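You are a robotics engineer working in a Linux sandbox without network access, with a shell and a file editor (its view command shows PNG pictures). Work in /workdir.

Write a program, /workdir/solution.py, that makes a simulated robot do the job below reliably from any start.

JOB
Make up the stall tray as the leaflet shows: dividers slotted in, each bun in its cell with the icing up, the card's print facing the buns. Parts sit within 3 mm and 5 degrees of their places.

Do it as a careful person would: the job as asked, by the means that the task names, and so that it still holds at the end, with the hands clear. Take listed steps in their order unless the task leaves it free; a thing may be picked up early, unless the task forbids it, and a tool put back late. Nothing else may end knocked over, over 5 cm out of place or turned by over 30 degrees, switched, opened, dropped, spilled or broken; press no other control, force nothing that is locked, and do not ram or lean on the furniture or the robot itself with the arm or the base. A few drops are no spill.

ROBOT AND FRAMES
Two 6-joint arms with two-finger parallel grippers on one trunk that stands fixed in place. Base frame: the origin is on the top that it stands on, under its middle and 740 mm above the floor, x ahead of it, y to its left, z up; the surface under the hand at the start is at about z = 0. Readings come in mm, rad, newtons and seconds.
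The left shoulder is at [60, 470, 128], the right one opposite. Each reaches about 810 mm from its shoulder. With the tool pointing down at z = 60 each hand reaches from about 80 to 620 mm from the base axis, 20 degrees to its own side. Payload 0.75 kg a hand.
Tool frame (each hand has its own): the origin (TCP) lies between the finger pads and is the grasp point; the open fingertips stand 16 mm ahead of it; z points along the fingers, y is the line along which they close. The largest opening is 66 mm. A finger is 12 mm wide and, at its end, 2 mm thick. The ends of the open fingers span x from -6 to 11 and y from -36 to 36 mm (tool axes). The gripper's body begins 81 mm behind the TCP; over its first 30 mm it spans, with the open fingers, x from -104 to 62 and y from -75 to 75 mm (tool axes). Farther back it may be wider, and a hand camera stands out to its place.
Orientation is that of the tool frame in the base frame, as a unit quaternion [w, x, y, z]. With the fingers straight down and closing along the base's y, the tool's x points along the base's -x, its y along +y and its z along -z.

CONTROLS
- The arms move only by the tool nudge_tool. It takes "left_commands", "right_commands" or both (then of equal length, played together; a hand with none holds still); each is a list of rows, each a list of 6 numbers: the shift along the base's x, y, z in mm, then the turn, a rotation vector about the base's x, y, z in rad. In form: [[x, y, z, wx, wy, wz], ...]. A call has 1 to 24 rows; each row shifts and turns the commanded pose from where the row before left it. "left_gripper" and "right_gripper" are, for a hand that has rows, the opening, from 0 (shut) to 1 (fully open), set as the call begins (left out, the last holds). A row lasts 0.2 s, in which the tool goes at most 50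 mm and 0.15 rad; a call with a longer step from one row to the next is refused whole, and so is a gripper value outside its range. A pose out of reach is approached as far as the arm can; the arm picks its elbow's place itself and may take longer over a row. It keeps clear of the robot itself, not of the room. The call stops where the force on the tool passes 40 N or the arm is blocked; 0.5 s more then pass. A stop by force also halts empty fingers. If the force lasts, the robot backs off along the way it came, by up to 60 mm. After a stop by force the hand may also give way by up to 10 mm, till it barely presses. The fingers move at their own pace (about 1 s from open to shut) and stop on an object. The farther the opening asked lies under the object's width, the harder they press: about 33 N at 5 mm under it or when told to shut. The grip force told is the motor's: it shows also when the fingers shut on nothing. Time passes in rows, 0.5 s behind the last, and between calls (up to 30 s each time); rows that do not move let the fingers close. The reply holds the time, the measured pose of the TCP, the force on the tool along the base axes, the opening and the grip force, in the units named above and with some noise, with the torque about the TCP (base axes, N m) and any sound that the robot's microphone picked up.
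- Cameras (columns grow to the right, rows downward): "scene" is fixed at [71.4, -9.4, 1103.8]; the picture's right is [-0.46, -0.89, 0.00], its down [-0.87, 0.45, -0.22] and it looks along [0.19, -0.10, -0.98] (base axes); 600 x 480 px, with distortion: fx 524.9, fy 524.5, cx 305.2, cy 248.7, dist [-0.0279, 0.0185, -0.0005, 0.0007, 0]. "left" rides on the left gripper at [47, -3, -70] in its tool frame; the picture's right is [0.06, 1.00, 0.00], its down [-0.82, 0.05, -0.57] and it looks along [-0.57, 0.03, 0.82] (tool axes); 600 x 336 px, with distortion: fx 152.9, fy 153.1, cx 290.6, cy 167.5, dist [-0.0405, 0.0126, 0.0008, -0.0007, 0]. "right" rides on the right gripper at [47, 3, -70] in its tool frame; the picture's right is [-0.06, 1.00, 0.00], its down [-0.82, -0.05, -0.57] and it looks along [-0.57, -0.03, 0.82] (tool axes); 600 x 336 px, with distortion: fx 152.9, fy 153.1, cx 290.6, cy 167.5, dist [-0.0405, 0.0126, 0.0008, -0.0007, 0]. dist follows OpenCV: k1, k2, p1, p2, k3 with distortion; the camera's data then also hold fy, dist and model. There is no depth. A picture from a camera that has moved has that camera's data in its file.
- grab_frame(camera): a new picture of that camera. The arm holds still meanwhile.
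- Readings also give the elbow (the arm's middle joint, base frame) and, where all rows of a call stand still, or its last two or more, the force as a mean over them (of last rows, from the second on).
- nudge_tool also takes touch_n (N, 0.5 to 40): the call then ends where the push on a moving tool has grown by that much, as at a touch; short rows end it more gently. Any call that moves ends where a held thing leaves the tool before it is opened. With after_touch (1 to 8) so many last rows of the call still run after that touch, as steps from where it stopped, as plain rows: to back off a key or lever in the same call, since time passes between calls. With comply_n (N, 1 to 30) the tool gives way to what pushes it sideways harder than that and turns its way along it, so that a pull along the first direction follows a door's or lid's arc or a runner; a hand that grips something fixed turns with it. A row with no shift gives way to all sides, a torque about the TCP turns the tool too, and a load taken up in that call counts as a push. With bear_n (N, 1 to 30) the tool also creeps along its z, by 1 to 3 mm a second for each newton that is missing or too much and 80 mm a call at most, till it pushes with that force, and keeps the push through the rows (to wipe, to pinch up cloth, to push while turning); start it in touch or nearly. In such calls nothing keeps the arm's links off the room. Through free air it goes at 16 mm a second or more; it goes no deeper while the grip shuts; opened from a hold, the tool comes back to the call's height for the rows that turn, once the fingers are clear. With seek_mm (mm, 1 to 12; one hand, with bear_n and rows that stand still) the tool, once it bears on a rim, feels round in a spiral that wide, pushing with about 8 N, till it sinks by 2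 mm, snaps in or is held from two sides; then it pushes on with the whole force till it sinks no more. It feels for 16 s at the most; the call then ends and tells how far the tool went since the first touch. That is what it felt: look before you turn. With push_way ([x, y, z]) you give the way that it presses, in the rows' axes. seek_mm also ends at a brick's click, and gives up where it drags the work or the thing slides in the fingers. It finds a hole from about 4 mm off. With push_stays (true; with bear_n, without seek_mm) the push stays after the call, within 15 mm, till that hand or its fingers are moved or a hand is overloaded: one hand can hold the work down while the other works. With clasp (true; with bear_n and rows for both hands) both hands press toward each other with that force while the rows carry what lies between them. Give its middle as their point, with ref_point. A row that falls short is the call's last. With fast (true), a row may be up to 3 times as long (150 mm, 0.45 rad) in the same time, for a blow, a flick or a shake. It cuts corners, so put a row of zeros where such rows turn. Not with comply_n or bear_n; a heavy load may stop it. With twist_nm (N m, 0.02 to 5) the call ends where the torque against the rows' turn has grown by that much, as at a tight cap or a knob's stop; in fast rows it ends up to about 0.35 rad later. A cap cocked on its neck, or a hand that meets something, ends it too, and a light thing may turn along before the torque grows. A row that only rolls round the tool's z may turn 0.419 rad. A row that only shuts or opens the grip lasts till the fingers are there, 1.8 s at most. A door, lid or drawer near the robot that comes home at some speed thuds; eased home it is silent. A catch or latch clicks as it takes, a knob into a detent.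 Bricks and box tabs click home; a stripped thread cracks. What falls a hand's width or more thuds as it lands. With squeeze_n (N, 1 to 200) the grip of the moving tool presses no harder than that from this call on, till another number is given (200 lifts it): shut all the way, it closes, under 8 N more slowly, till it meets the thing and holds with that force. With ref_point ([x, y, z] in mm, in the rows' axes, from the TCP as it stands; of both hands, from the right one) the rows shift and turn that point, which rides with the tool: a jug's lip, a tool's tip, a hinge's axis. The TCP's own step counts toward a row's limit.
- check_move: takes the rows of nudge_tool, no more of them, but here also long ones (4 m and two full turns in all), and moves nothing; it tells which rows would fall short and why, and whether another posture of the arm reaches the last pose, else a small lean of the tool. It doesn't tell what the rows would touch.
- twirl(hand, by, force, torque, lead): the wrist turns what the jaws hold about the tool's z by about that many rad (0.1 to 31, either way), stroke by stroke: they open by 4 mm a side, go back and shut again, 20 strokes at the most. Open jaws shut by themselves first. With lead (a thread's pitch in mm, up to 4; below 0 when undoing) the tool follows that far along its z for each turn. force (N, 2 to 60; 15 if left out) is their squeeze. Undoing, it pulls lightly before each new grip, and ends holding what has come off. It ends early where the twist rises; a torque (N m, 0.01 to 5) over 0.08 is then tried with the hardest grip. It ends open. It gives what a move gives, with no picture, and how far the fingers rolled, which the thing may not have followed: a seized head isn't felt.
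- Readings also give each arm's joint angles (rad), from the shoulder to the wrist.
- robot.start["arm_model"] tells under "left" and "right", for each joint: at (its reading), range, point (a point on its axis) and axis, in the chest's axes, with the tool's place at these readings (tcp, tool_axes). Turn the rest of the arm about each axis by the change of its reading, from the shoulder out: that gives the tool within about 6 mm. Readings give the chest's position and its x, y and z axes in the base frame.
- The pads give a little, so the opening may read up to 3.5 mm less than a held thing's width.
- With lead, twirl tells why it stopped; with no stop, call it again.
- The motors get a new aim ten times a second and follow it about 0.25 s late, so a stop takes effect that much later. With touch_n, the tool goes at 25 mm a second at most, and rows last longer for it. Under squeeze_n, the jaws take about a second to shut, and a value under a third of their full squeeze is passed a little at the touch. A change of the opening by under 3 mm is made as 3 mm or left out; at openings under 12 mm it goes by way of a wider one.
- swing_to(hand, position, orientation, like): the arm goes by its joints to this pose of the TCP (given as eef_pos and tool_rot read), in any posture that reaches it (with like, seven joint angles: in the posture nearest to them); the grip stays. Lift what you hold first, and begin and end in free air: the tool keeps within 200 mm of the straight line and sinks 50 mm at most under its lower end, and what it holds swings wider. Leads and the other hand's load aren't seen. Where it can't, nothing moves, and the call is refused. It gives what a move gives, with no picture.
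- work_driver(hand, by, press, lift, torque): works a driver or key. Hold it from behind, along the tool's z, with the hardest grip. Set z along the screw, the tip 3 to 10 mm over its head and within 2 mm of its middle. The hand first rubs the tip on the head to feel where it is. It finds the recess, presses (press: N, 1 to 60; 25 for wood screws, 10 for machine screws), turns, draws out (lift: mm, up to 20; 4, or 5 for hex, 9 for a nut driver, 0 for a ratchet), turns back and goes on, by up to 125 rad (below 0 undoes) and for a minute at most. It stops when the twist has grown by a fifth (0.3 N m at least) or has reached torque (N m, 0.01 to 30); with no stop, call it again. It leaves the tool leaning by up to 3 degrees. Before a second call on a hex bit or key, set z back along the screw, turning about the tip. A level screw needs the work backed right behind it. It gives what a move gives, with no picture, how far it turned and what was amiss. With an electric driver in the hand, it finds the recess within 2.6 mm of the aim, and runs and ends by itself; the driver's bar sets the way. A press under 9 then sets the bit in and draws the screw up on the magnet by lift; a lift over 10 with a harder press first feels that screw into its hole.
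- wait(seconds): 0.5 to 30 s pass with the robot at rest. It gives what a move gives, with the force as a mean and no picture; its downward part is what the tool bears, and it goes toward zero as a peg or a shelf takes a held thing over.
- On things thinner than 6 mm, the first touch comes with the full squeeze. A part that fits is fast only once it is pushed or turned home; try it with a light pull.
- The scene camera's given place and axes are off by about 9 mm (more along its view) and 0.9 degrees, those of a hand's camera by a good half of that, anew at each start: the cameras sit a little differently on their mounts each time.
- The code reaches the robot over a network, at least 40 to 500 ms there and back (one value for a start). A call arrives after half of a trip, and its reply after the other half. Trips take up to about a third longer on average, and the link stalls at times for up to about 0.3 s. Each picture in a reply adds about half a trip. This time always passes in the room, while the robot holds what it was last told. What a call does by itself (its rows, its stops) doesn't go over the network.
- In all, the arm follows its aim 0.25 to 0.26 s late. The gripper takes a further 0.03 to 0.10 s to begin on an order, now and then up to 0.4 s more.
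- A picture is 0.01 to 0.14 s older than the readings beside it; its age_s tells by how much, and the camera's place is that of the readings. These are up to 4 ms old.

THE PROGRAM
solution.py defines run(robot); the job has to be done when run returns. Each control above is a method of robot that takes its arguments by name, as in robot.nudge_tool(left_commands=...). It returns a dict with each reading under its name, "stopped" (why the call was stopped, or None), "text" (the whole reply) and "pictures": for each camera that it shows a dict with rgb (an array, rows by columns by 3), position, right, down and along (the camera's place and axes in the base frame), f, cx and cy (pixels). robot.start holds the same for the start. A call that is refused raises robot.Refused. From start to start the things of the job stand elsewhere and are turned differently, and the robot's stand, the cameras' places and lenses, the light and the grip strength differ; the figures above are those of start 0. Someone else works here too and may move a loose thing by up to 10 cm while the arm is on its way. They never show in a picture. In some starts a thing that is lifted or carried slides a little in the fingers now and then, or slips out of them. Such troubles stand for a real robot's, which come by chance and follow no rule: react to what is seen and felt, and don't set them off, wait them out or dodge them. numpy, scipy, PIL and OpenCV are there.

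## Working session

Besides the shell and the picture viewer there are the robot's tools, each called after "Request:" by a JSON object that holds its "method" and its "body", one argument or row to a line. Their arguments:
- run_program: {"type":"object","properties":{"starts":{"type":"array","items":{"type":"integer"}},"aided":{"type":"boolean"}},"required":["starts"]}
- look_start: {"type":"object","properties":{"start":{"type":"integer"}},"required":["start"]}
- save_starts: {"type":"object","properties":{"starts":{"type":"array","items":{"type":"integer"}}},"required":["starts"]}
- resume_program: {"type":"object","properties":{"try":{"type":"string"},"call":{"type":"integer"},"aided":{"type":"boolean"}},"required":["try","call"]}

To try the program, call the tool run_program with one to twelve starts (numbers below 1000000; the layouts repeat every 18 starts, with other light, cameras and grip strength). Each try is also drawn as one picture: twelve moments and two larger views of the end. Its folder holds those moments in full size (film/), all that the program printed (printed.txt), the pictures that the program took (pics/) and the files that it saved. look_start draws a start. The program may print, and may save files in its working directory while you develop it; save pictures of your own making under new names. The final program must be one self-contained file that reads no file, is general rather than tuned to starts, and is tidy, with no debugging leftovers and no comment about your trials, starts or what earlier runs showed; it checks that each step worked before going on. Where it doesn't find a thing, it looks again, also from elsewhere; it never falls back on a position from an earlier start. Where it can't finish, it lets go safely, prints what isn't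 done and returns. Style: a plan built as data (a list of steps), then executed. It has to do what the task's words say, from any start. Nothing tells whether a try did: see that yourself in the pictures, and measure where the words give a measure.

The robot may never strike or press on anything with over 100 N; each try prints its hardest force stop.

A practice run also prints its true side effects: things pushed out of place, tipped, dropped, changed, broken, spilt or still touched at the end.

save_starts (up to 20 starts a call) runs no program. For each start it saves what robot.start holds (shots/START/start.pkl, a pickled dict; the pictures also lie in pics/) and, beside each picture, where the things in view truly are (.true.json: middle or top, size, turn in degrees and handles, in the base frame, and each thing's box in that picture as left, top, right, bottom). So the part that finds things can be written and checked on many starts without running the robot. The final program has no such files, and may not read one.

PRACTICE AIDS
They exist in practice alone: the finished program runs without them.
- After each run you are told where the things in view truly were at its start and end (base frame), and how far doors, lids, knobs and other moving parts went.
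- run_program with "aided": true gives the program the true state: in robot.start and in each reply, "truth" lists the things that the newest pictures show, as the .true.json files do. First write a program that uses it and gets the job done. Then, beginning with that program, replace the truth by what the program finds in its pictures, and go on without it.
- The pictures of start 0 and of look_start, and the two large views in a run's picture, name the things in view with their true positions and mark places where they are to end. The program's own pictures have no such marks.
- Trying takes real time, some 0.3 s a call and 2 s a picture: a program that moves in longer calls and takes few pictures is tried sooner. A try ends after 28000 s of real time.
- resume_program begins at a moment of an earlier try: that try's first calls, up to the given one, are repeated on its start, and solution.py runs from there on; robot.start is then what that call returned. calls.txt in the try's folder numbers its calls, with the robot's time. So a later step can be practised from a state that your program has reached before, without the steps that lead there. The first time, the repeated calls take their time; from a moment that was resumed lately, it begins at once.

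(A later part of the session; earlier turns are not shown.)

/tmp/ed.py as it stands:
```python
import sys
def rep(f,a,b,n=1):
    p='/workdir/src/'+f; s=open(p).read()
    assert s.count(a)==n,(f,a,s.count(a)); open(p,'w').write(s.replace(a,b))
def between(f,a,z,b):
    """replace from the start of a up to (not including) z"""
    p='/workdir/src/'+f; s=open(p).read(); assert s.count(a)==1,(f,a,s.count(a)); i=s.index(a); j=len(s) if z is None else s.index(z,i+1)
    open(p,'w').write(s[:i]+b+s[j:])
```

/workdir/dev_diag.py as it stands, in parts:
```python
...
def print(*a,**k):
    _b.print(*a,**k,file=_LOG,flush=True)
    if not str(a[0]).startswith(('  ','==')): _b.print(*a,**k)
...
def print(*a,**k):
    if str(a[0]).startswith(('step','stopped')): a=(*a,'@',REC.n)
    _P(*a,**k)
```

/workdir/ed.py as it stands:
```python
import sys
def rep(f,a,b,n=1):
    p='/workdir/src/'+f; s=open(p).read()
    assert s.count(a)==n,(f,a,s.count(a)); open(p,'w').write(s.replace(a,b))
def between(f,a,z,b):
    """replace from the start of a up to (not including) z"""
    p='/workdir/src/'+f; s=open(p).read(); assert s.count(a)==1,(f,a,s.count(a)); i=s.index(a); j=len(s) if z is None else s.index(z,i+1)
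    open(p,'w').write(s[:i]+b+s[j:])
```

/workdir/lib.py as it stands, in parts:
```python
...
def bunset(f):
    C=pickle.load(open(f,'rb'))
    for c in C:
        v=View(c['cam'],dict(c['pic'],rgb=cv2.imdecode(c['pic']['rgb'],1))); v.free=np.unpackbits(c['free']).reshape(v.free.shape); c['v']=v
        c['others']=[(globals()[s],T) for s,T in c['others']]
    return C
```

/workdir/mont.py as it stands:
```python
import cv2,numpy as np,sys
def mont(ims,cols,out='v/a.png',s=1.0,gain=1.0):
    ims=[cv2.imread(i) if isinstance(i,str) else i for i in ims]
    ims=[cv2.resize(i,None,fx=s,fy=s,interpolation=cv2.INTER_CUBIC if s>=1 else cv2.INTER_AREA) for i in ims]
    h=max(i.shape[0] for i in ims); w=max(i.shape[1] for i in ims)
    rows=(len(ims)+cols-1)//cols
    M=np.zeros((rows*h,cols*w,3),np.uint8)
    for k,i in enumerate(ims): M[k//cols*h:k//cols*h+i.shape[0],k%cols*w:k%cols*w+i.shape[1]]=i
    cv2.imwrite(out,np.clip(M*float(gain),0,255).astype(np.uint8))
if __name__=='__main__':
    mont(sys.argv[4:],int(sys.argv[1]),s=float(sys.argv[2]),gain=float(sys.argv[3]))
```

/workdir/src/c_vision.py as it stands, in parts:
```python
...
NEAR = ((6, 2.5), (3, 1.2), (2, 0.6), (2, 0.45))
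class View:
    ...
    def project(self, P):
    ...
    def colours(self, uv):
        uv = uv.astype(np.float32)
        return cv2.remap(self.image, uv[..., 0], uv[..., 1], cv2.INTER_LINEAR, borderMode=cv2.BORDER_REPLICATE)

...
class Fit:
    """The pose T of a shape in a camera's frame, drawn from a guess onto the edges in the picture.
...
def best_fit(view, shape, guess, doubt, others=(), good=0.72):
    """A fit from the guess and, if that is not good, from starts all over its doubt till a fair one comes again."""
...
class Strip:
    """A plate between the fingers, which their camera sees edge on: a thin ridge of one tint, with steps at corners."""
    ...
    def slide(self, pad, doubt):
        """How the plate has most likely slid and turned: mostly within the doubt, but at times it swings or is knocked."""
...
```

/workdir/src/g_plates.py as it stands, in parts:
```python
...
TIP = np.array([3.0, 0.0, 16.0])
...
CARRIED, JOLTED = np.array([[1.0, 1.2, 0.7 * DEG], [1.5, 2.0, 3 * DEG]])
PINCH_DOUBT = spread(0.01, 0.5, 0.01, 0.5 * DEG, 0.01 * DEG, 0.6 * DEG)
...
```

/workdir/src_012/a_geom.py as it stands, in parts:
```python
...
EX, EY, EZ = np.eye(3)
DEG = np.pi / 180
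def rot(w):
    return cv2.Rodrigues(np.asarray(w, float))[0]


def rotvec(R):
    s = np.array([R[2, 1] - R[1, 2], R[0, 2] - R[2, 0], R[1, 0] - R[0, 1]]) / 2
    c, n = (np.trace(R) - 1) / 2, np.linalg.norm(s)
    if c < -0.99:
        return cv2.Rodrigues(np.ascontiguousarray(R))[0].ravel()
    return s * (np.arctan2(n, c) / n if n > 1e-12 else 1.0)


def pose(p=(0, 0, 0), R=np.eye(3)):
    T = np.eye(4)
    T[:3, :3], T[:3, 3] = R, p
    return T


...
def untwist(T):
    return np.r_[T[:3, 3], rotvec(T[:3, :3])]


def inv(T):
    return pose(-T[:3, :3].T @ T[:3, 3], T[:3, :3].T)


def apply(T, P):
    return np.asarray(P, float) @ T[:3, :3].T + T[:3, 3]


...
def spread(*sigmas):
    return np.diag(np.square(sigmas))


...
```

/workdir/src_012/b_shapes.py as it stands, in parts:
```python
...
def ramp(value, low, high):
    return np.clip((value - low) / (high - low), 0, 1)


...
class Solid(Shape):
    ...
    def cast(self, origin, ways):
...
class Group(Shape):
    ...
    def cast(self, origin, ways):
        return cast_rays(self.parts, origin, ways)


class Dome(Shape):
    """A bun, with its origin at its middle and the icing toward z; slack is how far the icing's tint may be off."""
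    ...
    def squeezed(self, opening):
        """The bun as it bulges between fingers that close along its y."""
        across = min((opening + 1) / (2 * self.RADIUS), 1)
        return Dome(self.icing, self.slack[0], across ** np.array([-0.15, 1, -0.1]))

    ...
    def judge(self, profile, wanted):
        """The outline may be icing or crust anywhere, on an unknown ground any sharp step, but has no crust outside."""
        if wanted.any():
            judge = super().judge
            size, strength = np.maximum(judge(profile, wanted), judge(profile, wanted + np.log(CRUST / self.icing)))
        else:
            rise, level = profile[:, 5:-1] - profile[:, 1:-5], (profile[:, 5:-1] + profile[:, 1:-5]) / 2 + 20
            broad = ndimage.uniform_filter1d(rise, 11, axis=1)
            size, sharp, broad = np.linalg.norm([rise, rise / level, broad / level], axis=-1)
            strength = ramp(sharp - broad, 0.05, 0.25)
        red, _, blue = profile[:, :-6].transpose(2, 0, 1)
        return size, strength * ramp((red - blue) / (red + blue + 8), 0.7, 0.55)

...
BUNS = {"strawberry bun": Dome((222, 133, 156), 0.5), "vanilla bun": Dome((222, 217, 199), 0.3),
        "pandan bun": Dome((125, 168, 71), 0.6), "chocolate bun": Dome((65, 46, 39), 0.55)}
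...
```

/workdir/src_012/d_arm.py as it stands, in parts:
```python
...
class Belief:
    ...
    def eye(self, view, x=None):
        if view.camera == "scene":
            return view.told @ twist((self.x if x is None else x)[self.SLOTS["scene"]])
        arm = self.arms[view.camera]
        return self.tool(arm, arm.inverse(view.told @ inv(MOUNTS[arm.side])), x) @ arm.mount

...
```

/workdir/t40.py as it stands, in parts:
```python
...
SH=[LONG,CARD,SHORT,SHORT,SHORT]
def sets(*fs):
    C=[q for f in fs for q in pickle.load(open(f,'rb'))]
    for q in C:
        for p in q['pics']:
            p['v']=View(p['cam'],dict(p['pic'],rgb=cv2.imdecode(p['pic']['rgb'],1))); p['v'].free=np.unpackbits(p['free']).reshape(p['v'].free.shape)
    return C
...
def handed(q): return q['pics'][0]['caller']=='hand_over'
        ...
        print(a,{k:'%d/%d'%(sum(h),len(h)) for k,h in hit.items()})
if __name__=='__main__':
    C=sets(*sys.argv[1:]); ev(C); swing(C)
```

```bash
cd /workdir && cat > t46.py <<'E'
from t40 import *
def pic(v,sh,mount,g,doubt,label=''):
    pad=apply(inv(g),TIP-7*EZ)*[1,0,1]
    T=Fit(v,sh,inv(mount)@g,PINCH_DOUBT,None,NEAR[1:]).T; S=Strip(v,sh,T); eye=S.eye; R=Strip.RAYS; s=S.slide(pad,doubt)
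    ways=np.c_[np.sin(R),0*R,-np.cos(R)]; d=sh.cast(eye,ways)[0]; hit=np.isfinite(d); P=eye+ways*np.interp(R,R[hit],d[hit])[:,None]
    im=np.clip(v.colours(v.project(apply(T,P+np.linspace(-9,9,70)[:,None,None]*EY)))[...,::-1]*1.5,0,255).astype(np.uint8)
    im=np.vstack([im,np.zeros((50,1700,3),np.uint8)])
    od=np.diff(S.area,prepend=0)/S.AREA; cv2.polylines(im,[np.c_[np.arange(1700),95-6*od].astype(np.int32)],False,(0,0,255))
    for k,c in enumerate(((255,0,255),(0,255,255))):
        for u in np.flatnonzero(S.marks[k]>2): im[int(119-5*np.log1p(S.marks[k][u])):,u]=c
    for M,c,sl in ((np.eye(4),(255,255,255),slice(0,6)),(s,(0,255,0),slice(6,20))):
        Cn=apply(M,S.corners); op=sh.cast(apply(inv(M),eye)*[1,0,1],S.corners-apply(inv(M),eye)*[1,0,1])[0]>.995
        for cc in Cn[op]:
            u=int(np.clip((np.arctan2(cc[0]-eye[0],eye[2]-cc[2])-R[0])/Strip.STEP,0,1699)); im[sl,u]=c
    if eye[0]>0: im=im[:,::-1].copy()
    im=im[:,500:].copy(); cv2.putText(im,'%s %s'%(label,(untwist(s)[[0,2,4]]*[1,1,57]).round(1)),(3,35),0,.45,(0,255,255)); return im,s
if __name__=='__main__':
  Strip.AREA,Strip.P1=.05,3
  C=sets('pl1.pkl','pl2.pkl'); ims=[]
  for a in (25,-25):
    k=0
    for q in C:
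      if handed(q): continue
      p=q['pics'][1 if len(q['pics'])>1 else 0]; way=np.sign(inv(q['at0'])[0,3]); pad=apply(inv(q['at0']),TIP-7*EZ)*[1,0,1]
      im,s=pic(p['v'],SH[q['k']],q['mount'],q['at0']@pose(pad,rot(EY*way*a*DEG))@pose(-pad),CARRIED,'%s %d a%d'%(q['run'],p['n'],a))
      if abs(rotvec(s[:3,:3])[1])<8*DEG and k<(7 if a>0 else 3): ims.append(im); k+=1
  mont(ims,1)
E
python3 t46.py
```

```text
(no output)
```

View /workdir/v/a.png

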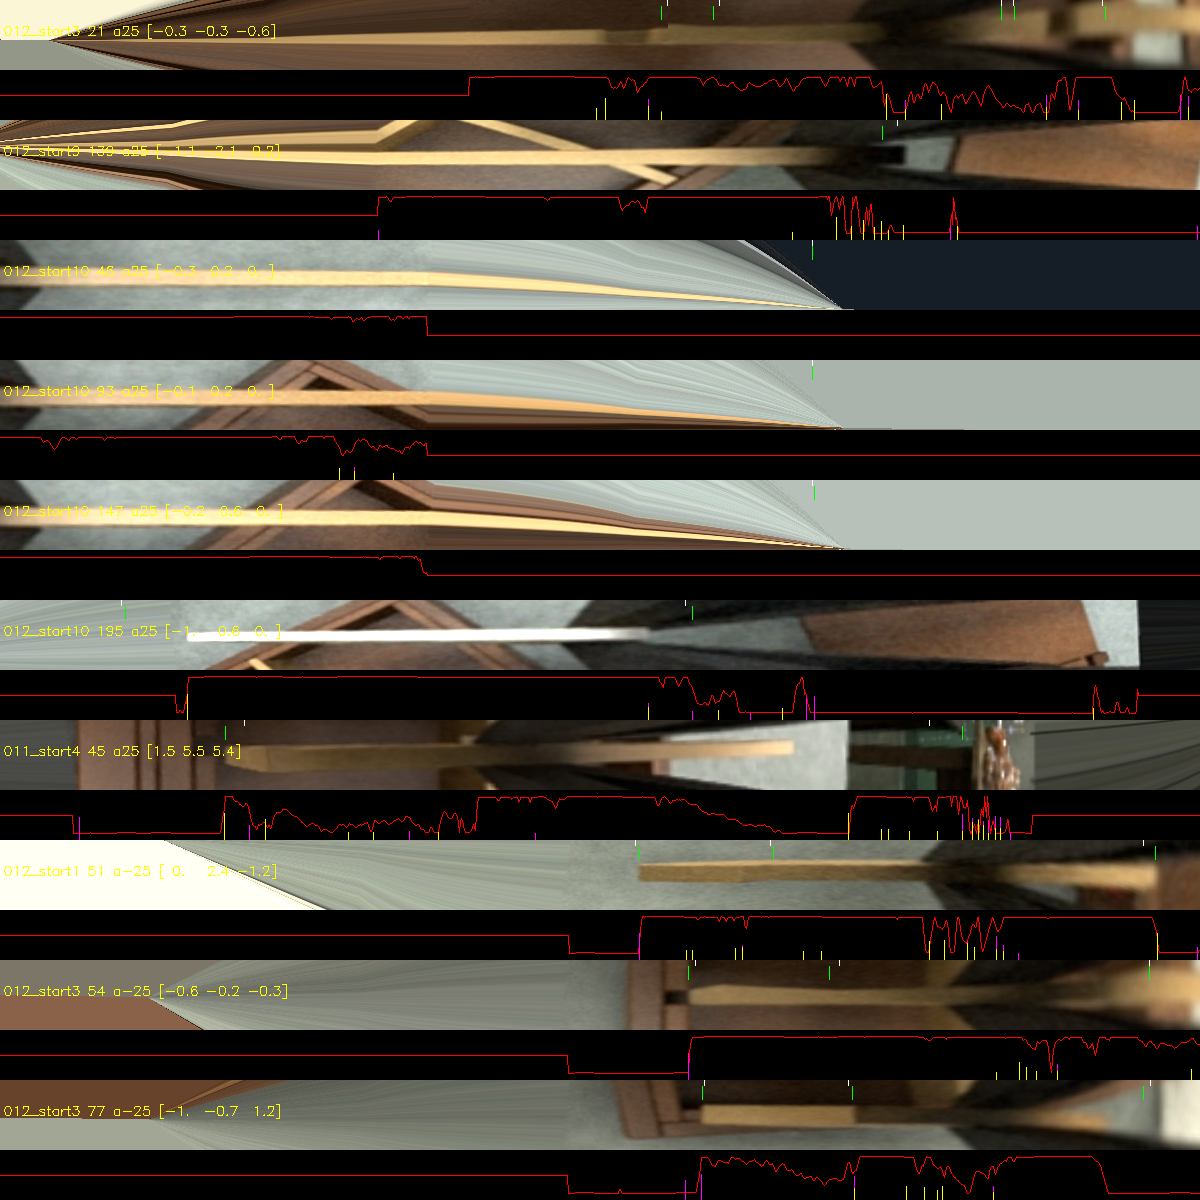

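```bash
cd /workdir && cat moves.py; python3 moves.py 012_start5 012_start10 012_start7 012_start9 | cut -c1-900; grep -n "stage\|==\|seen" runs/012_start7/diag.txt | head -70
```

```text
"""moves.py RUN...: things whose true place changes by over 4 mm while no hand is believed to hold or take them"""
from lib import *
for run in sys.argv[1:]:
    S=snaps(run); known={}; 
    for n in sorted(S):
        held=[p[0] for p in S[n]['parts'] if p[1] in('left','right')]
        for t in S[n]['truth']:
            if not any(k in t['name'] for k in('tray','stand','bun','leaflet')): continue
            c=np.array(t['centre']); K=known.setdefault(t['name'],[])
            d=[np.linalg.norm(k[1]-c) for k in K]
            if d and min(d)<4: K[np.argmin(d)]=(n,c) if 'bun' not in t['name'] else (n,K[np.argmin(d)][1]); continue
            if 'bun' in t['name']:
                if c[2]<23 and len(K)>=2 and t['name'] not in held or (t['tilt']>15 and t['name'] not in held): print(run[4:],n,S[n]['caller'],t['name'],c,'tilt',t['tilt'],'before',[(k[0],k[1][:2].tolist()) for k in K[:2]])
                if c[2]<23 or t['tilt']>15: K.append((n,c))
            else:
                if K: print(run[4:],t['name'],K[0],'->',n,S[n]['caller'],c)
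                K[:]=[(n,c)]
start10 wooden stall tray (115, array([ 392., -137.,   14.])) -> 118 lower [ 385. -137.   14.]
start10 wooden stall tray (125, array([ 383., -139.,   14.])) -> 128 lower [ 378. -140.   14.]
start10 wooden stall tray (175, array([ 378., -146.,   14.])) -> 177 lower [ 374. -148.   14.]
start10 wooden stall tray (273, array([ 371., -158.,   14.])) -> 276 lower [ 371. -165.   14.]
start9 wooden stall tray (38, array([364., -36.,  14.])) -> 41 lower [363. -32.  14.]
start9 wooden stall tray (190, array([357., -24.,  14.])) -> 194 lower [357. -20.  14.]
start9 wooden stall tray (194, array([357., -20.,  14.])) -> 197 lower [356. -16.  14.]
start9 269 take_bun strawberry bun [ 291. -492.   19.] tilt 0 before [(267, [282.0, -486.0]), (209, [386.0, -422.0])]
start9 269 take_bun chocolate bun [ 245. -363.   22.] tilt 150 before [(269, [133.0, -43.0]), (261, [181.0, -218.0])]
2:== step 1 long divider stand t 31.8 call 11
6:     21 seen [ 3.04  0.05 60.97] tilt 0.9 true-seen [-1.  -0.1  0. ] tilt 1 [-0.6  1.2  0. ]
7:     23 seen [ 1.75  1.64 48.38] tilt 2.4 true-seen [-0.8  0.4 -0.4] tilt 2 [-1.   1.9 -0.1]
9:     25 stage 0 [-2.4  0.1  0.3 25.4 38.6] -> [-2.6  0.3  0.7 14.7 30.5]
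10:     26 seen [ 1.58 -0.03 42.31] tilt 6.8 true-seen [ 0.4  0.  -3.3] tilt 3 [-0.8  4.6  3.7]
11:     28 stage 1 [-2.9 -0.5  0.6  8.2 42.6] -> [ 1.4 -0.2  1.3 13.3 15.8]
12:     29 seen [-0.36 -0.03 30.24] tilt 3.1 true-seen [-0.6  0.  -2.2] tilt 4 [-0.8  3.3  0.1]
14:     32 stage 0 [-1.5  0.2 -0.4 26.3 39.7] -> [-3.2 -1.  -0.2 15.7 31.3]
15:     33 seen [ 2.39  0.02 41.98] tilt 6.4 true-seen [ 0.6  1.  -5. ] tilt 1 [-1.   5.2  3.5]
16:     35 stage 1 [-3.6 -1.   0.8  8.9 41.2] -> [ 1.  -0.4  1.2 14.2 17. ]
17:     36 seen [ 0.27  0.   30.31] tilt 2.9 true-seen [-1.3 -0.  -2.3] tilt 4 [-0.8  3.1  0. ]
19:     38 stage 0 [-2.1  0.1  0.4 25.  38.1] -> [-2.9  0.8  1.6 15.2 30.7]
20:     39 seen [ 1.47 -0.65 41.65] tilt 6.4 true-seen [ 0.4 -0.4 -4.6] tilt 2 [-1.   5.   3.4]
21:     41 stage 1 [-2.7 -0.6  1.9  8.4 41.1] -> [ 1.2  0.2  1.2 15.1 18.7]
22:     42 seen [ 0.39 -0.17 33.87] tilt 0.6 true-seen [-0.4 -0.8 -4.9] tilt 4 [-1.   4.9  3.3]
23:     43 stage 2 [-0.5 -0.4  0.7 15.5 18.3] -> [-1.1 -1.3 -0.5  0.6  1.5]
24:     44 seen [ 0.58  0.68 16.05] tilt 0.7 true-seen [-0.6  0.3  1. ] tilt 0 [-0.3  2.7  2.5]
26:== step 2 short divider stand t 125.3 call 48
30:     58 seen [-72.64  -2.29  64.01] tilt 0.5 true-seen [-0.4  1.3 -1. ] tilt 0 [-0.   0.7 -0.6]
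31:     60 seen [-71.73   3.    49.32] tilt 5.2 true-seen [-0.3  0.  -1.3] tilt 5 [ 2.   1.3 -0.1]
33:     64 stage 0 [-2.3  0.2  0.9 25.6 39.3] -> [-2.2 -0.  -0.  14.4 29.8]
34:     65 seen [-71.19   1.31  37.66] tilt 5.6 true-seen [ 0.2 -0.3  0.3] tilt 6 [ 2.  -0.4  0.3]
35:     67 stage 1 [-2.4 -0.8 -0.8 13.5 28. ] -> [ 1.6 -0.2  0.2 12.9 16.1]
36:     68 seen [-71.49  -0.05  31.95] tilt 1.2 true-seen [ 0.3  0.3 -1. ] tilt 2 [ 1.9 -0.1  0.5]
37:     69 stage 2 [-0.2 -0.3 -0.6 13.4 16.5] -> [-0.7 -1.1 -0.3  0.3  1.4]
38:     70 seen [-71.1    2.94  13.1 ] tilt 3.1 true-seen [-1.  -1.7  3.9] tilt 0 [ 4.5 -4.8 -2.2]
40:== step 3 short divider stand t 196.8 call 74
44:     84 seen [-1.66 -1.85 64.27] tilt 0.5 true-seen [-0.5  1.9 -1.3] tilt 0 [-0.7  1.  -0.3]
45:     86 seen [-0.5   5.08 48.67] tilt 5.1 true-seen [-0.6 -0.1 -1.7] tilt 5 [1.6 1.6 0. ]
47:     90 stage 0 [-2.3 -0.2  0.1 25.7 39.9] -> [-2.7  0.2  0.1 15.1 30.1]
48:     91 seen [-0.4   1.09 38.02] tilt 5.2 true-seen [ 0.3 -0.1 -0. ] tilt 6 [1.4 0.2 0.7]
49:     93 stage 1 [-2.1  0.8  0.1 14.4 27.7] -> [ 0.9  0.8  0.5 14.2 17.4]
50:     94 seen [ 0.19 -0.35 32.17] tilt 2.0 true-seen [-0.4 -0.6 -0.2] tilt 2 [ 1.8 -0.3  0.2]
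51:     95 stage 2 [-0.   0.1 -0.7 12.6 17.8] -> [-0.8 -0.8 -1.7 -0.6 -0.2]
52:     96 seen [ 0.83  2.25 16.05] tilt 3.9 true-seen [ 0.  -1.3  1. ] tilt 0 [ 3.9 -1.1 -3.5]
54:== step 4 short divider stand t 270.7 call 100
58:     110 seen [72.65 -0.96 63.4 ] tilt 0.4 true-seen [ 0.2  1.7 -0.4] tilt 0 [-0.8 -0.4  0. ]
59:     112 seen [71.89  3.82 46.65] tilt 4.8 true-seen [ 0.  -0.1 -0.6] tilt 5 [ 1.4 -0.1  0.5]
61:     117 stage 0 [-2.1 -0.1 -0.2 26.8 40.5] -> [-3.   0.2  1.2 18.4 33.6]
62:     118 seen [73.04  3.14 43.53] tilt 5.8 true-seen [-0.1 -0.4 -0.5] tilt 6 [ 1.2 -0.1  0.6]
64:     120 stage 0 [-2.4  0.5  0.7 24.7 38.5] -> [-3.1 -0.5 -0.4 17.7 33. ]
65:     121 seen [72.56  2.   42.35] tilt 6.0 true-seen [ 0.3 -0.3 -0.4] tilt 6 [ 1.2 -0.1  0.6]
66:     123 stage 1 [-3.2 -0.1 -1.  17.7 33.1] -> [ 1.   0.7  1.1 17.3 20.4]
67:     124 seen [72.05 -1.01 35.74] tilt 1.0 true-seen [-0.2 -0.2 -0.7] tilt 2 [0.9 0.3 1. ]
68:     126 stage 1 [ 0.8 -0.2  0.  17.5 20. ] -> [ 1.4 -0.3 -0.2 14.6 17.5]
69:     127 seen [71.98 -0.47 33.59] tilt 1.4 true-seen [-0.1  0.2 -0.6] tilt 2 [0.9 0.5 0.9]
70:     128 stage 2 [ 0.2 -0.1  0.2 14.8 18.4] -> [-0.8 -1.7 -1.6  1.4  2.1]
71:     129 seen [72.29  2.38 14.43] tilt 3.6 true-seen [-0.4 -2.6  3.6] tilt 1 [ 3.5 -3.8 -2.2]
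73:== step 5 card stand t 368.0 call 133
77:     143 seen [-0.09 85.7  88.88] tilt 0.5 true-seen [ 0.5  0.3 -1.9] tilt 0 [1.2 1.1 0.2]
78:     145 seen [-5.17 84.26 72.05] tilt 10.6 true-seen [ 2.5 -0.2 -3. ] tilt 10 [ 0.7  3.1 -0.4]
80:     149 stage 0 [-1.9  0.6  0.8 26.6 40.5] -> [-3.1  0.5  0.4 16.  31.1]
81:     150 seen [-3.93 84.16 64.78] tilt 11.3 true-seen [ 3.3 -0.1 -3.8] tilt 10 [ 0.7  3.8 -0.7]
82:     152 stage 1 [-2.9  0.6  0.7 16.6 32.3] -> [ 1.5  0.4  0.4 15.5 18.9]
83:     153 seen [-0.13 83.54 55.2 ] tilt 2.6 true-seen [ 0.5  0.5 -1.2] tilt 2 [ 2.9  1.  -0.7]
84:     154 stage 2 [-1.4  0.4  0.2 12.5 16. ] -> [-0.9  0.3  0.2  1.1  1.6]
85:     155 seen [ 5.64 84.29 39.91] tilt 2.9 true-seen [-4.3 -0.3  1.1] tilt 1 [ 9.8 -2.1 -3. ]
87:== step 6 strawberry bun table t 432.2 call 159
91:     169 seen [-106.87   35.57   82.36] tilt 0.3 true-seen [0.3 0.3 0.6] tilt 0 []
92:     171 seen [-107.83   36.45   37.94] tilt 0.3 true-seen [0.3 0.4 0.1] tilt 0 []
94:     173 seen [-107.62   36.03   25.96] tilt 0.2 true-seen [ 0.1 -0.1  0. ] tilt 1 []
98:== step 7 vanilla bun table t 469.5 call 176
102:step 7: the vanilla bun is not seen in the fingers @ 184
103:== step 7 vanilla bun left t 494.7 call 187
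105:== step 7 vanilla bun left t 509.9 call 191
107:== step 7 vanilla bun left t 525.3 call 195
109:== step 7 vanilla bun left t 541.0 call 199
111:== step 7 vanilla bun left t 557.8 call 203
113:== step 7 vanilla bun left t 574.5 call 207
115:== step 7 vanilla bun left t 589.8 call 211
```

```bash
cd /workdir && cat bunset.py t34.py t39.py
```

```text
"""bunset.py OUT RUN... : close-ups of buns with their true pose in the camera (through the tray's fit)"""
from lib import *
out=[]
for run in sys.argv[2:]:
  L=load(run); S=snaps(run)
  for n in sorted(S):
    s=S[n]
    if s['cam']=='scene' or s['caller'] not in('seen_off','set_in_cell','check_bun','hover') : continue
    b,v=restore(L,S,n); tr=[t for t in s['truth'] if 'tray' in t['name']]
    if not tr: continue
    Tt=flat(*tr[0]['centre'][:2],0,tr[0]['yaw']*DEG)@flat(0,-8.1)
    f=Fit(v,b.fixture('tray'),*b.belief.expect(v,'tray'),b.others(v,['tray']),WIDE)
    H=b.frame(v.camera); t=min([t for t in s['truth'] if 'bun' in t['name']],key=lambda t:np.linalg.norm(t['centre']-H[:3,3]))
    T=f.T@inv(Tt)@pose(t['centre'],rot(EZ*(yaw_of(H@flat(0,0,0,np.pi/2))-np.pi/2)))
    part=min([p for p in b.parts if p.name==t['name'] and p.on!='lost'],key=lambda p:np.linalg.norm(b.where(p)[:3,3]-H[:3,3]))
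    nm={TRAY:'TRAY',STAND:'STAND',LONG:'LONG',SHORT:'SHORT',CARD:'CARD'}
    oth=[(nm[sh],f.T@inv(inv(b.belief.eye(v))@b.frame('tray'))@X) for sh,X in b.others(v,[part]) if sh in nm]
    pic=dict(L[n][2]['pictures'][v.camera]); pic['rgb']=cv2.imencode('.png',pic['rgb'])[1]
    out.append(dict(run=run,n=n,cam=v.camera,pic=pic,free=np.packbits(v.free),T=T,tray=f.T,name=t['name'],held=b.arms[v.camera].opening<58,opening=b.arms[v.camera].opening,tilt=t['tilt'],others=oth,rel=apply(inv(Tt),t['centre']),mount=b.arms[v.camera].mount))
pickle.dump(out,open(sys.argv[1],'wb')); print(len(out))
from lib import *
C=[c for f in sys.argv[1:] or ('buns1.pkl','buns2.pkl') for c in bunset(f)]
C=[c for i,c in enumerate(C) if not(c['held'] and c['name'][0] in 'sv' and i%3 and i<36)]
rng=np.random.default_rng(0); N=rng.normal(size=(len(C),3))*1.2
def ev(label,cs=C,show=False):
    R=[]
    for c,d in zip(cs,N):
        sh=Dome(BUNS[c['name']].icing,.5); sh=sh.squeezed(c['opening']) if c['held'] else sh
        g=c['T']@pose(d*([1,.3,1] if c['held'] else [1,1,.2]))
        f=Fit(c['v'],sh,g,spread(3,3,3 if c['held'] else .4,.001,.001,.001),c['others'],NEAR); R.append([f.score,*untwist(inv(c['T'])@f.T)[:3]])
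    R=np.array(R); H=np.array([c['held'] for c in cs]); K=np.array([c['name'][0] for c in cs])
    print(label,'held score %.2f/%.2f'%(R[H,0].mean(),R[H,0].min()),R[H,1:].mean(0),R[H,1:].std(0),'free %.2f/%.2f'%(R[~H,0].mean(),R[~H,0].min()),R[~H,1:].mean(0),R[~H,1:].std(0))
    if show:
        for k in 'svpc': print('   ',k,R[H&(K==k)].mean(0),R[H&(K==k)].std(0),R[~H&(K==k)].mean(0))
if __name__=='__main__':
  ev('old',show=True)
  def mk(off,lo,hi,c0,c1,sharp,far):
    def judge(self,profile,wanted):
        rise,level=profile[:,5:-1]-profile[:,1:-5],(profile[:,5:-1]+profile[:,1:-5])/2+off
        size=np.linalg.norm(rise,axis=-1)
        rel=np.linalg.norm(rise/level,axis=-1)
        if sharp:
            wide=np.linalg.norm(ndimage.uniform_filter1d(rise,11,axis=1)/level,axis=-1); rel=rel-sharp*wide
        red,_,blue=profile[:,:-6].transpose(2,0,1)
        return size,ramp(rel,lo,hi)*ramp((red-blue)/(red+blue+8),c1,c0)
    return judge
  for a in [(20,.12,.5,.45,.6,0,0),(20,.05,.25,.45,.6,1,0),(20,.05,.25,.35,.5,1,0),(20,.05,.25,.55,.7,1,0),(12,.1,.4,.45,.6,.7,0)]:
    Dome.judge=mk(*a); ev(a,show=True)
from lib import *
run=sys.argv[1]; L=load(run); S=snaps(run)
for n in sorted(S):
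    if not int(sys.argv[2])<=n<=int(sys.argv[3]): continue
    b,v=restore(L,S,n); g,d=b.belief.expect(v,'tray'); f=best_fit(v,b.fixture('tray'),g,d,b.others(v,['tray']))
    f2=best_fit(v,b.fixture('tray'),g,d+spread(8,8,4,.02,.02,.03),b.others(v,['tray']))
    t=[t for t in S[n]['truth'] if 'tray' in t['name']]
    print(n,v.camera,S[n]['caller'],apply(b.frame('tray'),[0,8,14])[:2],t and t[0]['centre'][:2],'sd',np.sqrt(np.diag(d))[:3],'%.2f'%f.score,f.count,untwist(inv(g)@f.T)[:3],'| %.2f'%f2.score,untwist(inv(g)@f2.T)[:3])
```

```bash
cd /workdir && python3 bunset.py buns3.pkl 012_start5 012_start10 012_start7 012_start9 && cat > t47.py <<'E'
from lib import *
C=[c for f in sys.argv[1:] for c in bunset(f)]
rng=np.random.default_rng(0); N=rng.normal(size=(len(C),3))*1.2
def ev(label):
    R=[]
    for c,d in zip(C,N):
        sh=BUNS[c['name']]; sh=sh.squeezed(c['opening']) if c['held'] else sh
        g=c['T']@pose(d*([1,.3,1] if c['held'] else [1,1,.2]))
        f=best_fit(c['v'],sh,g,spread(2,2,1,.001,.001,.001),None,good=.55)
        doubt=spread(*((1.5,.5,1) if c['held'] else (4,4,.3))); miss,ray=untwist(inv(g)@f.T)[:3],inv(f.T)[:3,3]
        T=g@pose(doubt@np.linalg.solve(doubt+.1*np.eye(3)+np.outer(ray,ray)*.02**2,miss))
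        R.append([f.score,*untwist(inv(c['T'])@T)[:3]])
    R=np.array(R); H=np.array([c['held'] for c in C]); K=np.array([c['name'][0] for c in C])
    print(label,'held',H.sum(),np.percentile(R[H,0],[0,5,50]),R[H,1:].mean(0),R[H,1:].std(0),np.abs(R[H,1:]).max(0),'free',(~H).sum(),np.percentile(R[~H,0],[0,5,50]),R[~H,1:].mean(0),R[~H,1:].std(0),np.abs(R[~H,1:]).max(0))
def mk(off,lo,hi,k):
    def judge(self,profile,wanted):
        rise,level=profile[:,5:-1]-profile[:,1:-5],(profile[:,5:-1]+profile[:,1:-5])/2+off
        broad=ndimage.uniform_filter1d(rise,11,axis=1)
        size,sharp,broad=np.linalg.norm([rise,rise/level,broad/level],axis=-1)
        red,_,blue=profile[:,:-6].transpose(2,0,1)
        return size,ramp(sharp-k*broad,lo,hi)*ramp((red-blue)/(red+blue+8),.7,.55)
    return judge
for a in [(20,.05,.25,1),(20,.03,.15,1),(20,.05,.25,.7),(12,.04,.2,.85)]:
    Dome.judge=mk(*a); ev(a)
E
time python3 t47.py buns3.pkl; python3 t47.py buns1.pkl buns2.pkl
```

```text
115
(20, 0.05, 0.25, 1) held 90 [0.35 0.38 0.64] [-0.67 -0.35 -0.06] [1.71 1.84 1.03] [7.15 6.69 3.52] free 25 [0.59 0.61 0.69] [ 0.38 -0.16  0.04] [0.85 0.62 0.22] [2.56 1.87 0.47]
(20, 0.03, 0.15, 1) held 90 [0.39 0.46 0.68] [-0.7  -0.37 -0.09] [1.7  1.83 1.09] [7.16 6.72 3.68] free 25 [0.55 0.65 0.7 ] [ 0.01 -0.17  0.03] [0.9  0.52 0.21] [1.94 1.08 0.37]
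(20, 0.05, 0.25, 0.7) held 90 [0.4  0.44 0.68] [-0.65 -0.37 -0.09] [1.65 1.83 1.08] [7.14 6.71 3.66] free 25 [0.6  0.63 0.73] [ 0.21 -0.24  0.03] [0.97 0.56 0.21] [2.43 1.89 0.45]
(12, 0.04, 0.2, 0.85) held 90 [0.42 0.45 0.68] [-0.66 -0.39 -0.1 ] [1.63 1.81 1.1 ] [6.32 6.59 3.62] free 25 [0.54 0.65 0.71] [ 0.01 -0.16  0.03] [0.89 0.52 0.21] [1.94 1.07 0.37]
(20, 0.05, 0.25, 1) held 52 [0.4  0.54 0.67] [-0.32  0.2   0.21] [0.79 0.42 0.72] [2.25 1.3  1.66] free 12 [0.64 0.65 0.71] [0.25 0.06 0.  ] [0.53 0.5  0.25] [1.11 0.83 0.38]
(20, 0.03, 0.15, 1) held 52 [0.57 0.62 0.71] [-0.33  0.2   0.19] [0.77 0.41 0.73] [2.25 1.23 1.86] free 12 [0.65 0.66 0.73] [ 0.27  0.07 -0.  ] [0.54 0.5  0.25] [1.1  0.84 0.38]
(20, 0.05, 0.25, 0.7) held 52 [0.56 0.61 0.71] [-0.33  0.2   0.19] [0.77 0.41 0.73] [2.24 1.25 1.86] free 12 [0.65 0.66 0.75] [ 0.27  0.06 -0.  ] [0.53 0.49 0.25] [1.09 0.83 0.38]
(12, 0.04, 0.2, 0.85) held 52 [0.57 0.62 0.72] [-0.32  0.21  0.19] [0.76 0.42 0.73] [2.25 1.2  1.86] free 12 [0.65 0.66 0.74] [ 0.27  0.06 -0.  ] [0.53 0.49 0.25] [1.09 0.84 0.38]
real	0m12.564s
user	0m12.403s
sys	0m0.160s
```

```bash
cd /workdir && python3 - <<'E'
from ed import *
rep('b_shapes.py','strength = ramp(sharp - broad, 0.05, 0.25)','strength = ramp(sharp - 0.8 * broad, 0.04, 0.2)')
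E
cat > t48.py <<'E'
from lib import *
C=[c for f in sys.argv[1:] for c in bunset(f)]; ims=[]
for c in C:
    sh=BUNS[c['name']]; sh=sh.squeezed(c['opening']) if c['held'] else sh
    f=best_fit(c['v'],sh,c['T'],spread(2,2,1,.001,.001,.001),None,good=.55); e=untwist(inv(c['T'])@f.T)[:3]
    if np.abs(e[:2]).max()>2 or f.score<.45: print(c['run'],c['n'],c['name'][:5],c['held'],c['opening'],c['rel'],e,'%.2f'%f.score,'tilt',c['tilt'])
E
python3 t48.py buns3.pkl; grep -h "check\|JUDGE" runs/012_start{5,10,7,9}/diag.txt
```

```text
012_start7 189 vanil True 49.5 [-43.24  51.86  83.  ] [-8.33 -9.62 -0.33] 0.66 tilt 0
012_start7 193 vanil True 49.5 [-44.24  51.88  84.  ] [-5.93 -8.76 -2.47] 0.43 tilt 0
012_start7 197 vanil True 49.5 [-45.24  51.9   83.  ] [-5.43 -8.79 -2.61] 0.41 tilt 0
012_start7 201 vanil True 49.5 [-45.24  51.9   83.  ] [-5.42 -8.74 -2.02] 0.45 tilt 0
012_start7 205 vanil True 49.5 [-45.24  51.9   83.  ] [-7.85 -9.11 -0.94] 0.67 tilt 0
012_start7 209 vanil True 49.5 [-43.23  52.86  83.  ] [-5.58 -8.9  -2.25] 0.45 tilt 0
012_start7 213 vanil True 49.5 [-44.26  50.88  84.  ] [-8.43 -8.87 -0.7 ] 0.67 tilt 0
     165 check [-0.66  0.49  0.04] true [-0.52  1.11  0.  ]
     186 check [ 0.13  0.09 -0.01] true [1.48 1.4  0.  ]
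     204 check [0.08 0.07 0.03] true [0.51 0.64 0.  ]
     222 check [2.47 1.29 0.06] true [ 3.02  1.89 -0.  ]
     244 check [-2.63 -1.11  0.04] true [-1.9  -0.28 -0.  ]
     266 check [-0.9  -0.47  0.04] true [-0.94  0.75 -0.  ]
     310 check [0.58 0.08 0.03] true [ 0.5  -0.78 -0.  ]
     329 check [ 0.27 -0.74  0.03] true [-0.23 -0.64  0.  ]
     353 check [0.19 0.03 0.04] true [-0.45  0.21 -0.  ]
     391 check [-0.2  -0.54  0.04] true [ 0.61 -0.24 -0.  ]
JUDGE True lo0.3 sh0.5 sh1.0/1 sh0.6/1 ca0.8 st1.6 va2.1 pa1.1 ch0.2 pa1.7 ch1.4 st0.5 va0.7
     304 check [ 1.45 -0.69  0.02] true [ 0.9  -1.56  0.  ]
     326 check [ 0.79 -1.18  0.04] true [ 1.23 -0.87  0.  ]
     345 check [0.06 1.09 0.04] true [-0.34  1.    0.  ]
     364 check [ 0.35  0.61 -0.02] true [-0.09  0.7   0.  ]
     387 check [ 2.17 -2.18  0.02] true [ 1.7  -1.14  0.  ]
     408 check [ 0.64 -0.76  0.03] true [ 0.81 -0.04  0.  ]
     428 check [ 0.05  0.69 -0.02] true [ 1.93 -1.2   0.  ]
     448 check [0.74 0.14 0.03] true [ 1.27 -0.42  0.  ]
     466 check [0.27 0.4  0.02] true [0.61 0.37 0.  ]
JUDGE True lo0.3 sh0.8 sh0.3 sh0.8 ca0.5 st2.5 va1.5 pa1.1 ch0.9 pa2.5 ch2.3 st1.3 va0.7
     176 check [0.53 0.55 0.02] true [-0.53 -0.1  -0.  ]
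JUDGE False lo1.0 sh0.8 sh0.1 sh0.3 ca1.4 st0.5 va397.2 pa214.9 ch157.0 pa345.3 ch306.8 st161.4 va285.2
     222 check [-0.31  0.34  0.02] true [-1.08 -1.66  0.  ]
     239 check [-0.01 -0.1   0.01] true [-0.73 -0.2   0.  ]
     257 check [-0.02 -0.45  0.03] true [-0.25 -1.33  0.  ]
     293 check [ 1.11 -1.35 -0.06] true [ 0.9  -2.31  0.  ]
     310 check [-1.24  0.8   0.03] true [-1.42 -0.68  0.  ]
JUDGE False lo0.6 sh0.8 sh0.6 sh0.5 ca1.1 st1.1 va0.8 pa1.0 ch0.6 pa1.6 ch160.4 st161.5 va151.7
```

```bash
cd /workdir && python3 t39.py 012_start7 169 200; python3 t39.py 012_start9 18 70;  python3 t39.py 012_start1 1 60
```

```text
169 left set_in_cell [410.    54.21] [409.0, 55.0] sd [0.64 0.65 0.52] 0.64 804 [-0.34 -0.25 -0.27] | 0.64 [-0.33 -0.25 -0.26]
171 left set_in_cell [409.82  54.22] [409.0, 55.0] sd [0.59 0.59 0.51] 0.56 882 [-0.28 -0.24 -0.23] | 0.56 [-0.27 -0.24 -0.22]
173 left set_in_cell [409.72  54.19] [409.0, 55.0] sd [0.56 0.57 0.51] 0.55 862 [ 0.16 -0.23  0.1 ] | 0.55 [ 0.18 -0.24  0.09]
176 left set_in_cell [409.64  54.07] [410.0, 54.0] sd [0.55 0.55 0.51] 0.64 1025 [ 0.05  0.7  -0.23] | 0.64 [ 0.05  0.7  -0.23]
178 left take_bun [409.77  54.21] [410.0, 54.0] sd [0.61 0.57 0.51] 0.68 680 [ 0.55 -0.02  0.87] | 0.68 [ 0.54 -0.01  0.86]
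180 left take_bun [409.77  54.21] [410.0, 54.0] sd [0.61 0.57 0.52] 0.67 496 [0.45 0.55 0.74] | 0.67 [0.47 0.47 0.77]
184 left take_bun [409.77  54.21] [410.0, 54.0] sd [0.61 0.57 0.51] 0.67 622 [0.42 0.21 0.93] | 0.67 [0.42 0.16 0.94]
187 scene take_stock [409.77  54.21] [410.0, 54.0] sd [2.17 2.24 7.19] 0.73 660 [ -9.    16.37 -13.94] | 0.76 [ -9.22  16.78 -14.86]
189 left set_in_cell [425.68  63.01] [410.0, 54.0] sd [2.22 2.32 0.51] 0.37 951 [ 8.75 -3.13 -0.01] | 0.64 [  9.06 -15.36  -0.21]
191 scene take_stock [425.68  63.01] [410.0, 54.0] sd [2.13 2.18 6.7 ] 0.76 634 [ -0.29   0.77 -10.94] | 0.76 [ -0.25   0.72 -10.82]
193 left set_in_cell [425.88  62.95] [410.0, 54.0] sd [1.95 2.04 0.51] 0.36 949 [ 8.89 -3.35  0.02] | 0.63 [  9.24 -15.61  -0.15]
195 scene take_stock [425.88  62.95] [410.0, 54.0] sd [1.84 1.87 6.5 ] 0.76 636 [-0.13  0.46 -8.96] | 0.76 [-0.13  0.46 -8.95]
197 left set_in_cell [425.88  62.83] [410.0, 54.0] sd [1.85 1.93 0.51] 0.36 954 [ 8.74 -3.47  0.21] | 0.63 [  9.03 -15.71   0.01]
199 scene take_stock [425.88  62.83] [410.0, 54.0] sd [1.74 1.76 6.39] 0.76 637 [-0.09  0.38 -7.92] | 0.76 [-0.14  0.44 -8.06]
19 left take_plate [365.58 -43.26] [367.0, -43.0] sd [1.01 1.02 0.77] 0.70 141 [ 3.97 -0.56  2.05] | 0.68 [ 8.52  6.05 -3.85]
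21 left lower [365.58 -43.26] [367.0, -43.0] sd [2.37 2.84 1.19] 0.80 527 [-2.39  0.91 -0.67] | 0.80 [-2.45  0.9  -0.67]
23 left lower [365.79 -43.48] [367.0, -43.0] sd [0.72 0.71 0.65] 0.78 580 [-0.3  -0.16 -0.31] | 0.78 [-0.26 -0.18 -0.31]
27 left lower [365.72 -43.45] [366.0, -42.0] sd [2.09 2.09 0.59] 0.77 591 [-1.29 -0.63 -0.14] | 0.77 [-1.3  -0.64 -0.15]
30 left lower [365.   -42.38] [366.0, -40.0] sd [2.12 2.12 0.57] 0.76 609 [-2.19  0.04  0.09] | 0.76 [-2.24  0.05  0.09]
35 left lower [364.78 -40.33] [365.0, -39.0] sd [2.13 2.12 0.55] 0.79 593 [-0.99 -0.99  0.1 ] | 0.80 [-0.98 -1.    0.1 ]
38 left lower [363.74 -39.54] [364.0, -36.0] sd [2.12 2.12 0.54] 0.80 585 [-3.17 -0.04 -0.  ] | 0.80 [-3.19 -0.03  0.  ]
41 left lower [363.29 -36.59] [363.0, -32.0] sd [2.12 2.12 0.53] 0.72 605 [-1.83 -0.77 -0.03] | 0.73 [-1.86 -0.74 -0.02]
43 left lower [362.33 -34.99] [362.0, -29.0] sd [2.12 2.12 0.53] 0.76 597 [-5.53 -0.53 -0.25] | 0.76 [-5.49 -0.53 -0.25]
47 left look_aslant [361.15 -29.9 ] [362.0, -29.0] sd [0.71 0.71 0.53] 0.63 636 [-0.52  0.22 -0.27] | 0.62 [-0.58  0.23 -0.29]
49 scene take_stock [361.23 -29.76] [362.0, -29.0] sd [1.98 2.03 7.19] 0.73 404 [-0.3   0.28 -1.92] | 0.73 [-0.32  0.28 -1.95]
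51 left grasp_plate [361.56 -29.43] [362.0, -29.0] sd [1.08 0.97 0.54] 0.79 695 [-0.21  0.72 -0.34] | 0.79 [-0.22  0.71 -0.33]
53 left grasp_plate [361.79 -29.81] [362.0, -29.0] sd [0.67 0.66 0.53] 0.77 661 [0.03 0.23 0.02] | 0.77 [-0.07  0.21  0.04]
57 left take_plate [361.83 -29.93] [362.0, -29.0] sd [0.6  0.6  0.53] 0.80 475 [0.1  0.45 0.12] | 0.80 [0.13 0.46 0.1 ]
59 left lower [361.83 -29.93] [362.0, -29.0] sd [0.62 0.6  0.53] 0.82 462 [0.01 0.38 0.06] | 0.82 [-0.01  0.38  0.06]
61 left lower [361.83 -30.02] [362.0, -29.0] sd [0.57 0.57 0.52] 0.79 496 [0.05 0.35 0.1 ] | 0.79 [0.06 0.38 0.08]
64 left lower [361.81 -30.05] [362.0, -29.0] sd [2.08 2.08 0.52] 0.77 499 [0.25 0.17 0.02] | 0.77 [0.24 0.15 0.04]
67 left lower [361.94 -30.23] [362.0, -27.0] sd [2.12 2.12 0.52] 0.76 493 [-2.21  0.14  0.03] | 0.76 [-2.2   0.15  0.02]
69 left lower [361.84 -28.14] [362.0, -27.0] sd [2.12 2.12 0.52] 0.69 523 [-0.6   0.49  0.1 ] | 0.69 [-0.6   0.49  0.1 ]
5 scene get_bearings [0. 8.] [355.0, 31.0] sd [13.28 13.   10.89] 0.06 424 [-33.71 -20.98  -9.55] | 0.10 [67.73  8.76  3.43]
7 left overlook [362.96  34.16] [355.0, 31.0] sd [23.69 22.35 22.69] 0.73 289 [ 5.21 -3.54  3.51] | 0.73 [ 5.24 -3.72  3.72]
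10 right overlook [358.19  30.18] [355.0, 31.0] sd [23.85 20.63 25.85] 0.74 226 [  1.37  15.19 -13.91] | 0.74 [  0.79  14.07 -15.23]
13 left grasp_plate [355.18  31.69] [355.0, 31.0] sd [1.51 2.04 2.2 ] 0.81 167 [-2.51  6.35 -2.82] | 0.82 [-1.86  6.67 -2.95]
15 left grasp_plate [355.61  32.63] [355.0, 31.0] sd [1.13 1.03 0.99] 0.84 64 [ 0.14  4.72 -0.75] | 0.84 [ 1.1  10.57 -8.93]
19 left take_plate [355.43  32.49] [355.0, 31.0] sd [0.96 0.95 0.74] 0.82 182 [-1.43  5.77 -2.76] | 0.82 [-2.41  6.54 -3.07]
21 left lower [355.43  32.49] [355.0, 31.0] sd [2.25 1.56 1.9 ] 0.79 464 [ 0.6  -0.18  1.04] | 0.79 [ 0.6  -0.2   1.04]
23 left lower [355.75  32.34] [355.0, 31.0] sd [0.7  0.67 0.71] 0.78 488 [ 0.25 -0.08  0.24] | 0.78 [ 0.21 -0.1   0.24]
29 left lower [356.07  32.04] [355.0, 31.0] sd [2.09 2.09 0.61] 0.76 513 [-0.24  0.25  0.1 ] | 0.76 [-0.22  0.26  0.11]
32 left lower [356.35  31.76] [356.0, 31.0] sd [2.12 2.12 0.58] 0.74 540 [-0.28  0.07  0.02] | 0.74 [-0.27  0.11  0.02]
35 left lower [356.56  31.75] [356.0, 31.0] sd [2.12 2.12 0.56] 0.72 537 [-0.27  0.01 -0.04] | 0.72 [-0.29 -0.01 -0.04]
37 left lower [356.85  31.75] [356.0, 31.0] sd [2.12 2.12 0.55] 0.67 595 [-0.1  -0.41  0.28] | 0.67 [-0.09 -0.41  0.29]
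41 left look_aslant [356.89  32.24] [356.0, 31.0] sd [0.72 0.71 0.54] 0.72 646 [-0.48 -0.26 -0.03] | 0.72 [-0.39 -0.25 -0.04]
43 left grasp_plate [357.05  32.52] [356.0, 31.0] sd [0.93 1.21 0.92] 0.80 198 [-1.17  2.81  1.17] | 0.80 [-1.21  2.91  1.1 ]
45 left grasp_plate [356.68  32.29] [356.0, 31.0] sd [0.81 0.93 0.76] 0.83 71 [-0.44  1.65  0.78] | 0.82 [0.56 1.01 1.89]
49 left take_plate [356.62  32.41] [356.0, 31.0] sd [0.79 0.79 0.66] 0.84 184 [-1.71  3.03  0.63] | 0.83 [-1.94  3.61  0.29]
51 left lower [356.62  32.41] [384.0, -113.0] sd [1.03 1.04 0.54] 0.08 755 [-5.2  -0.73  6.82] | 0.09 [ 2.68 -4.94 12.89]
53 scene take_stock [356.62  32.41] [384.0, -113.0] sd [1.96 1.93 7.19] 0.11 490 [-15.51  -1.14  37.78] | 0.13 [-35.26  -9.49  -8.6 ]
54 scene take_stock [ 386.6  -111.04] [384.0, -113.0] sd [2.22 2.15 6.74] 0.62 495 [-0.16  0.01 -3.93] | 0.63 [-0.23 -0.08 -4.24]
55 scene take_stock [ 386.75 -111.01] [384.0, -113.0] sd [1.89 1.85 6.53] 0.59 491 [-0.42 -0.2  -4.57] | 0.64 [-0.21 -0.11 -3.99]
56 scene take_stock [ 386.9  -110.95] [384.0, -113.0] sd [1.77 1.74 6.41] 0.59 490 [-0.5  -0.19 -4.7 ] | 0.66 [-0.1   0.02 -3.55]
57 scene take_stock [ 387.02 -110.91] [384.0, -113.0] sd [1.71 1.69 6.34] 0.59 492 [-0.45 -0.16 -4.54] | 0.62 [-0.12 -0.03 -3.66]
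58 scene take_stock [ 387.11 -110.88] [384.0, -113.0] sd [1.67 1.65 6.29] 0.59 491 [-0.39 -0.02 -4.22] | 0.65 [ 0.01  0.07 -3.31]
59 scene take_stock [ 387.18 -110.86] [384.0, -113.0] sd [1.64 1.63 6.25] 0.59 491 [-0.37 -0.02 -4.21] | 0.62 [-0.04  0.02 -3.5 ]
```

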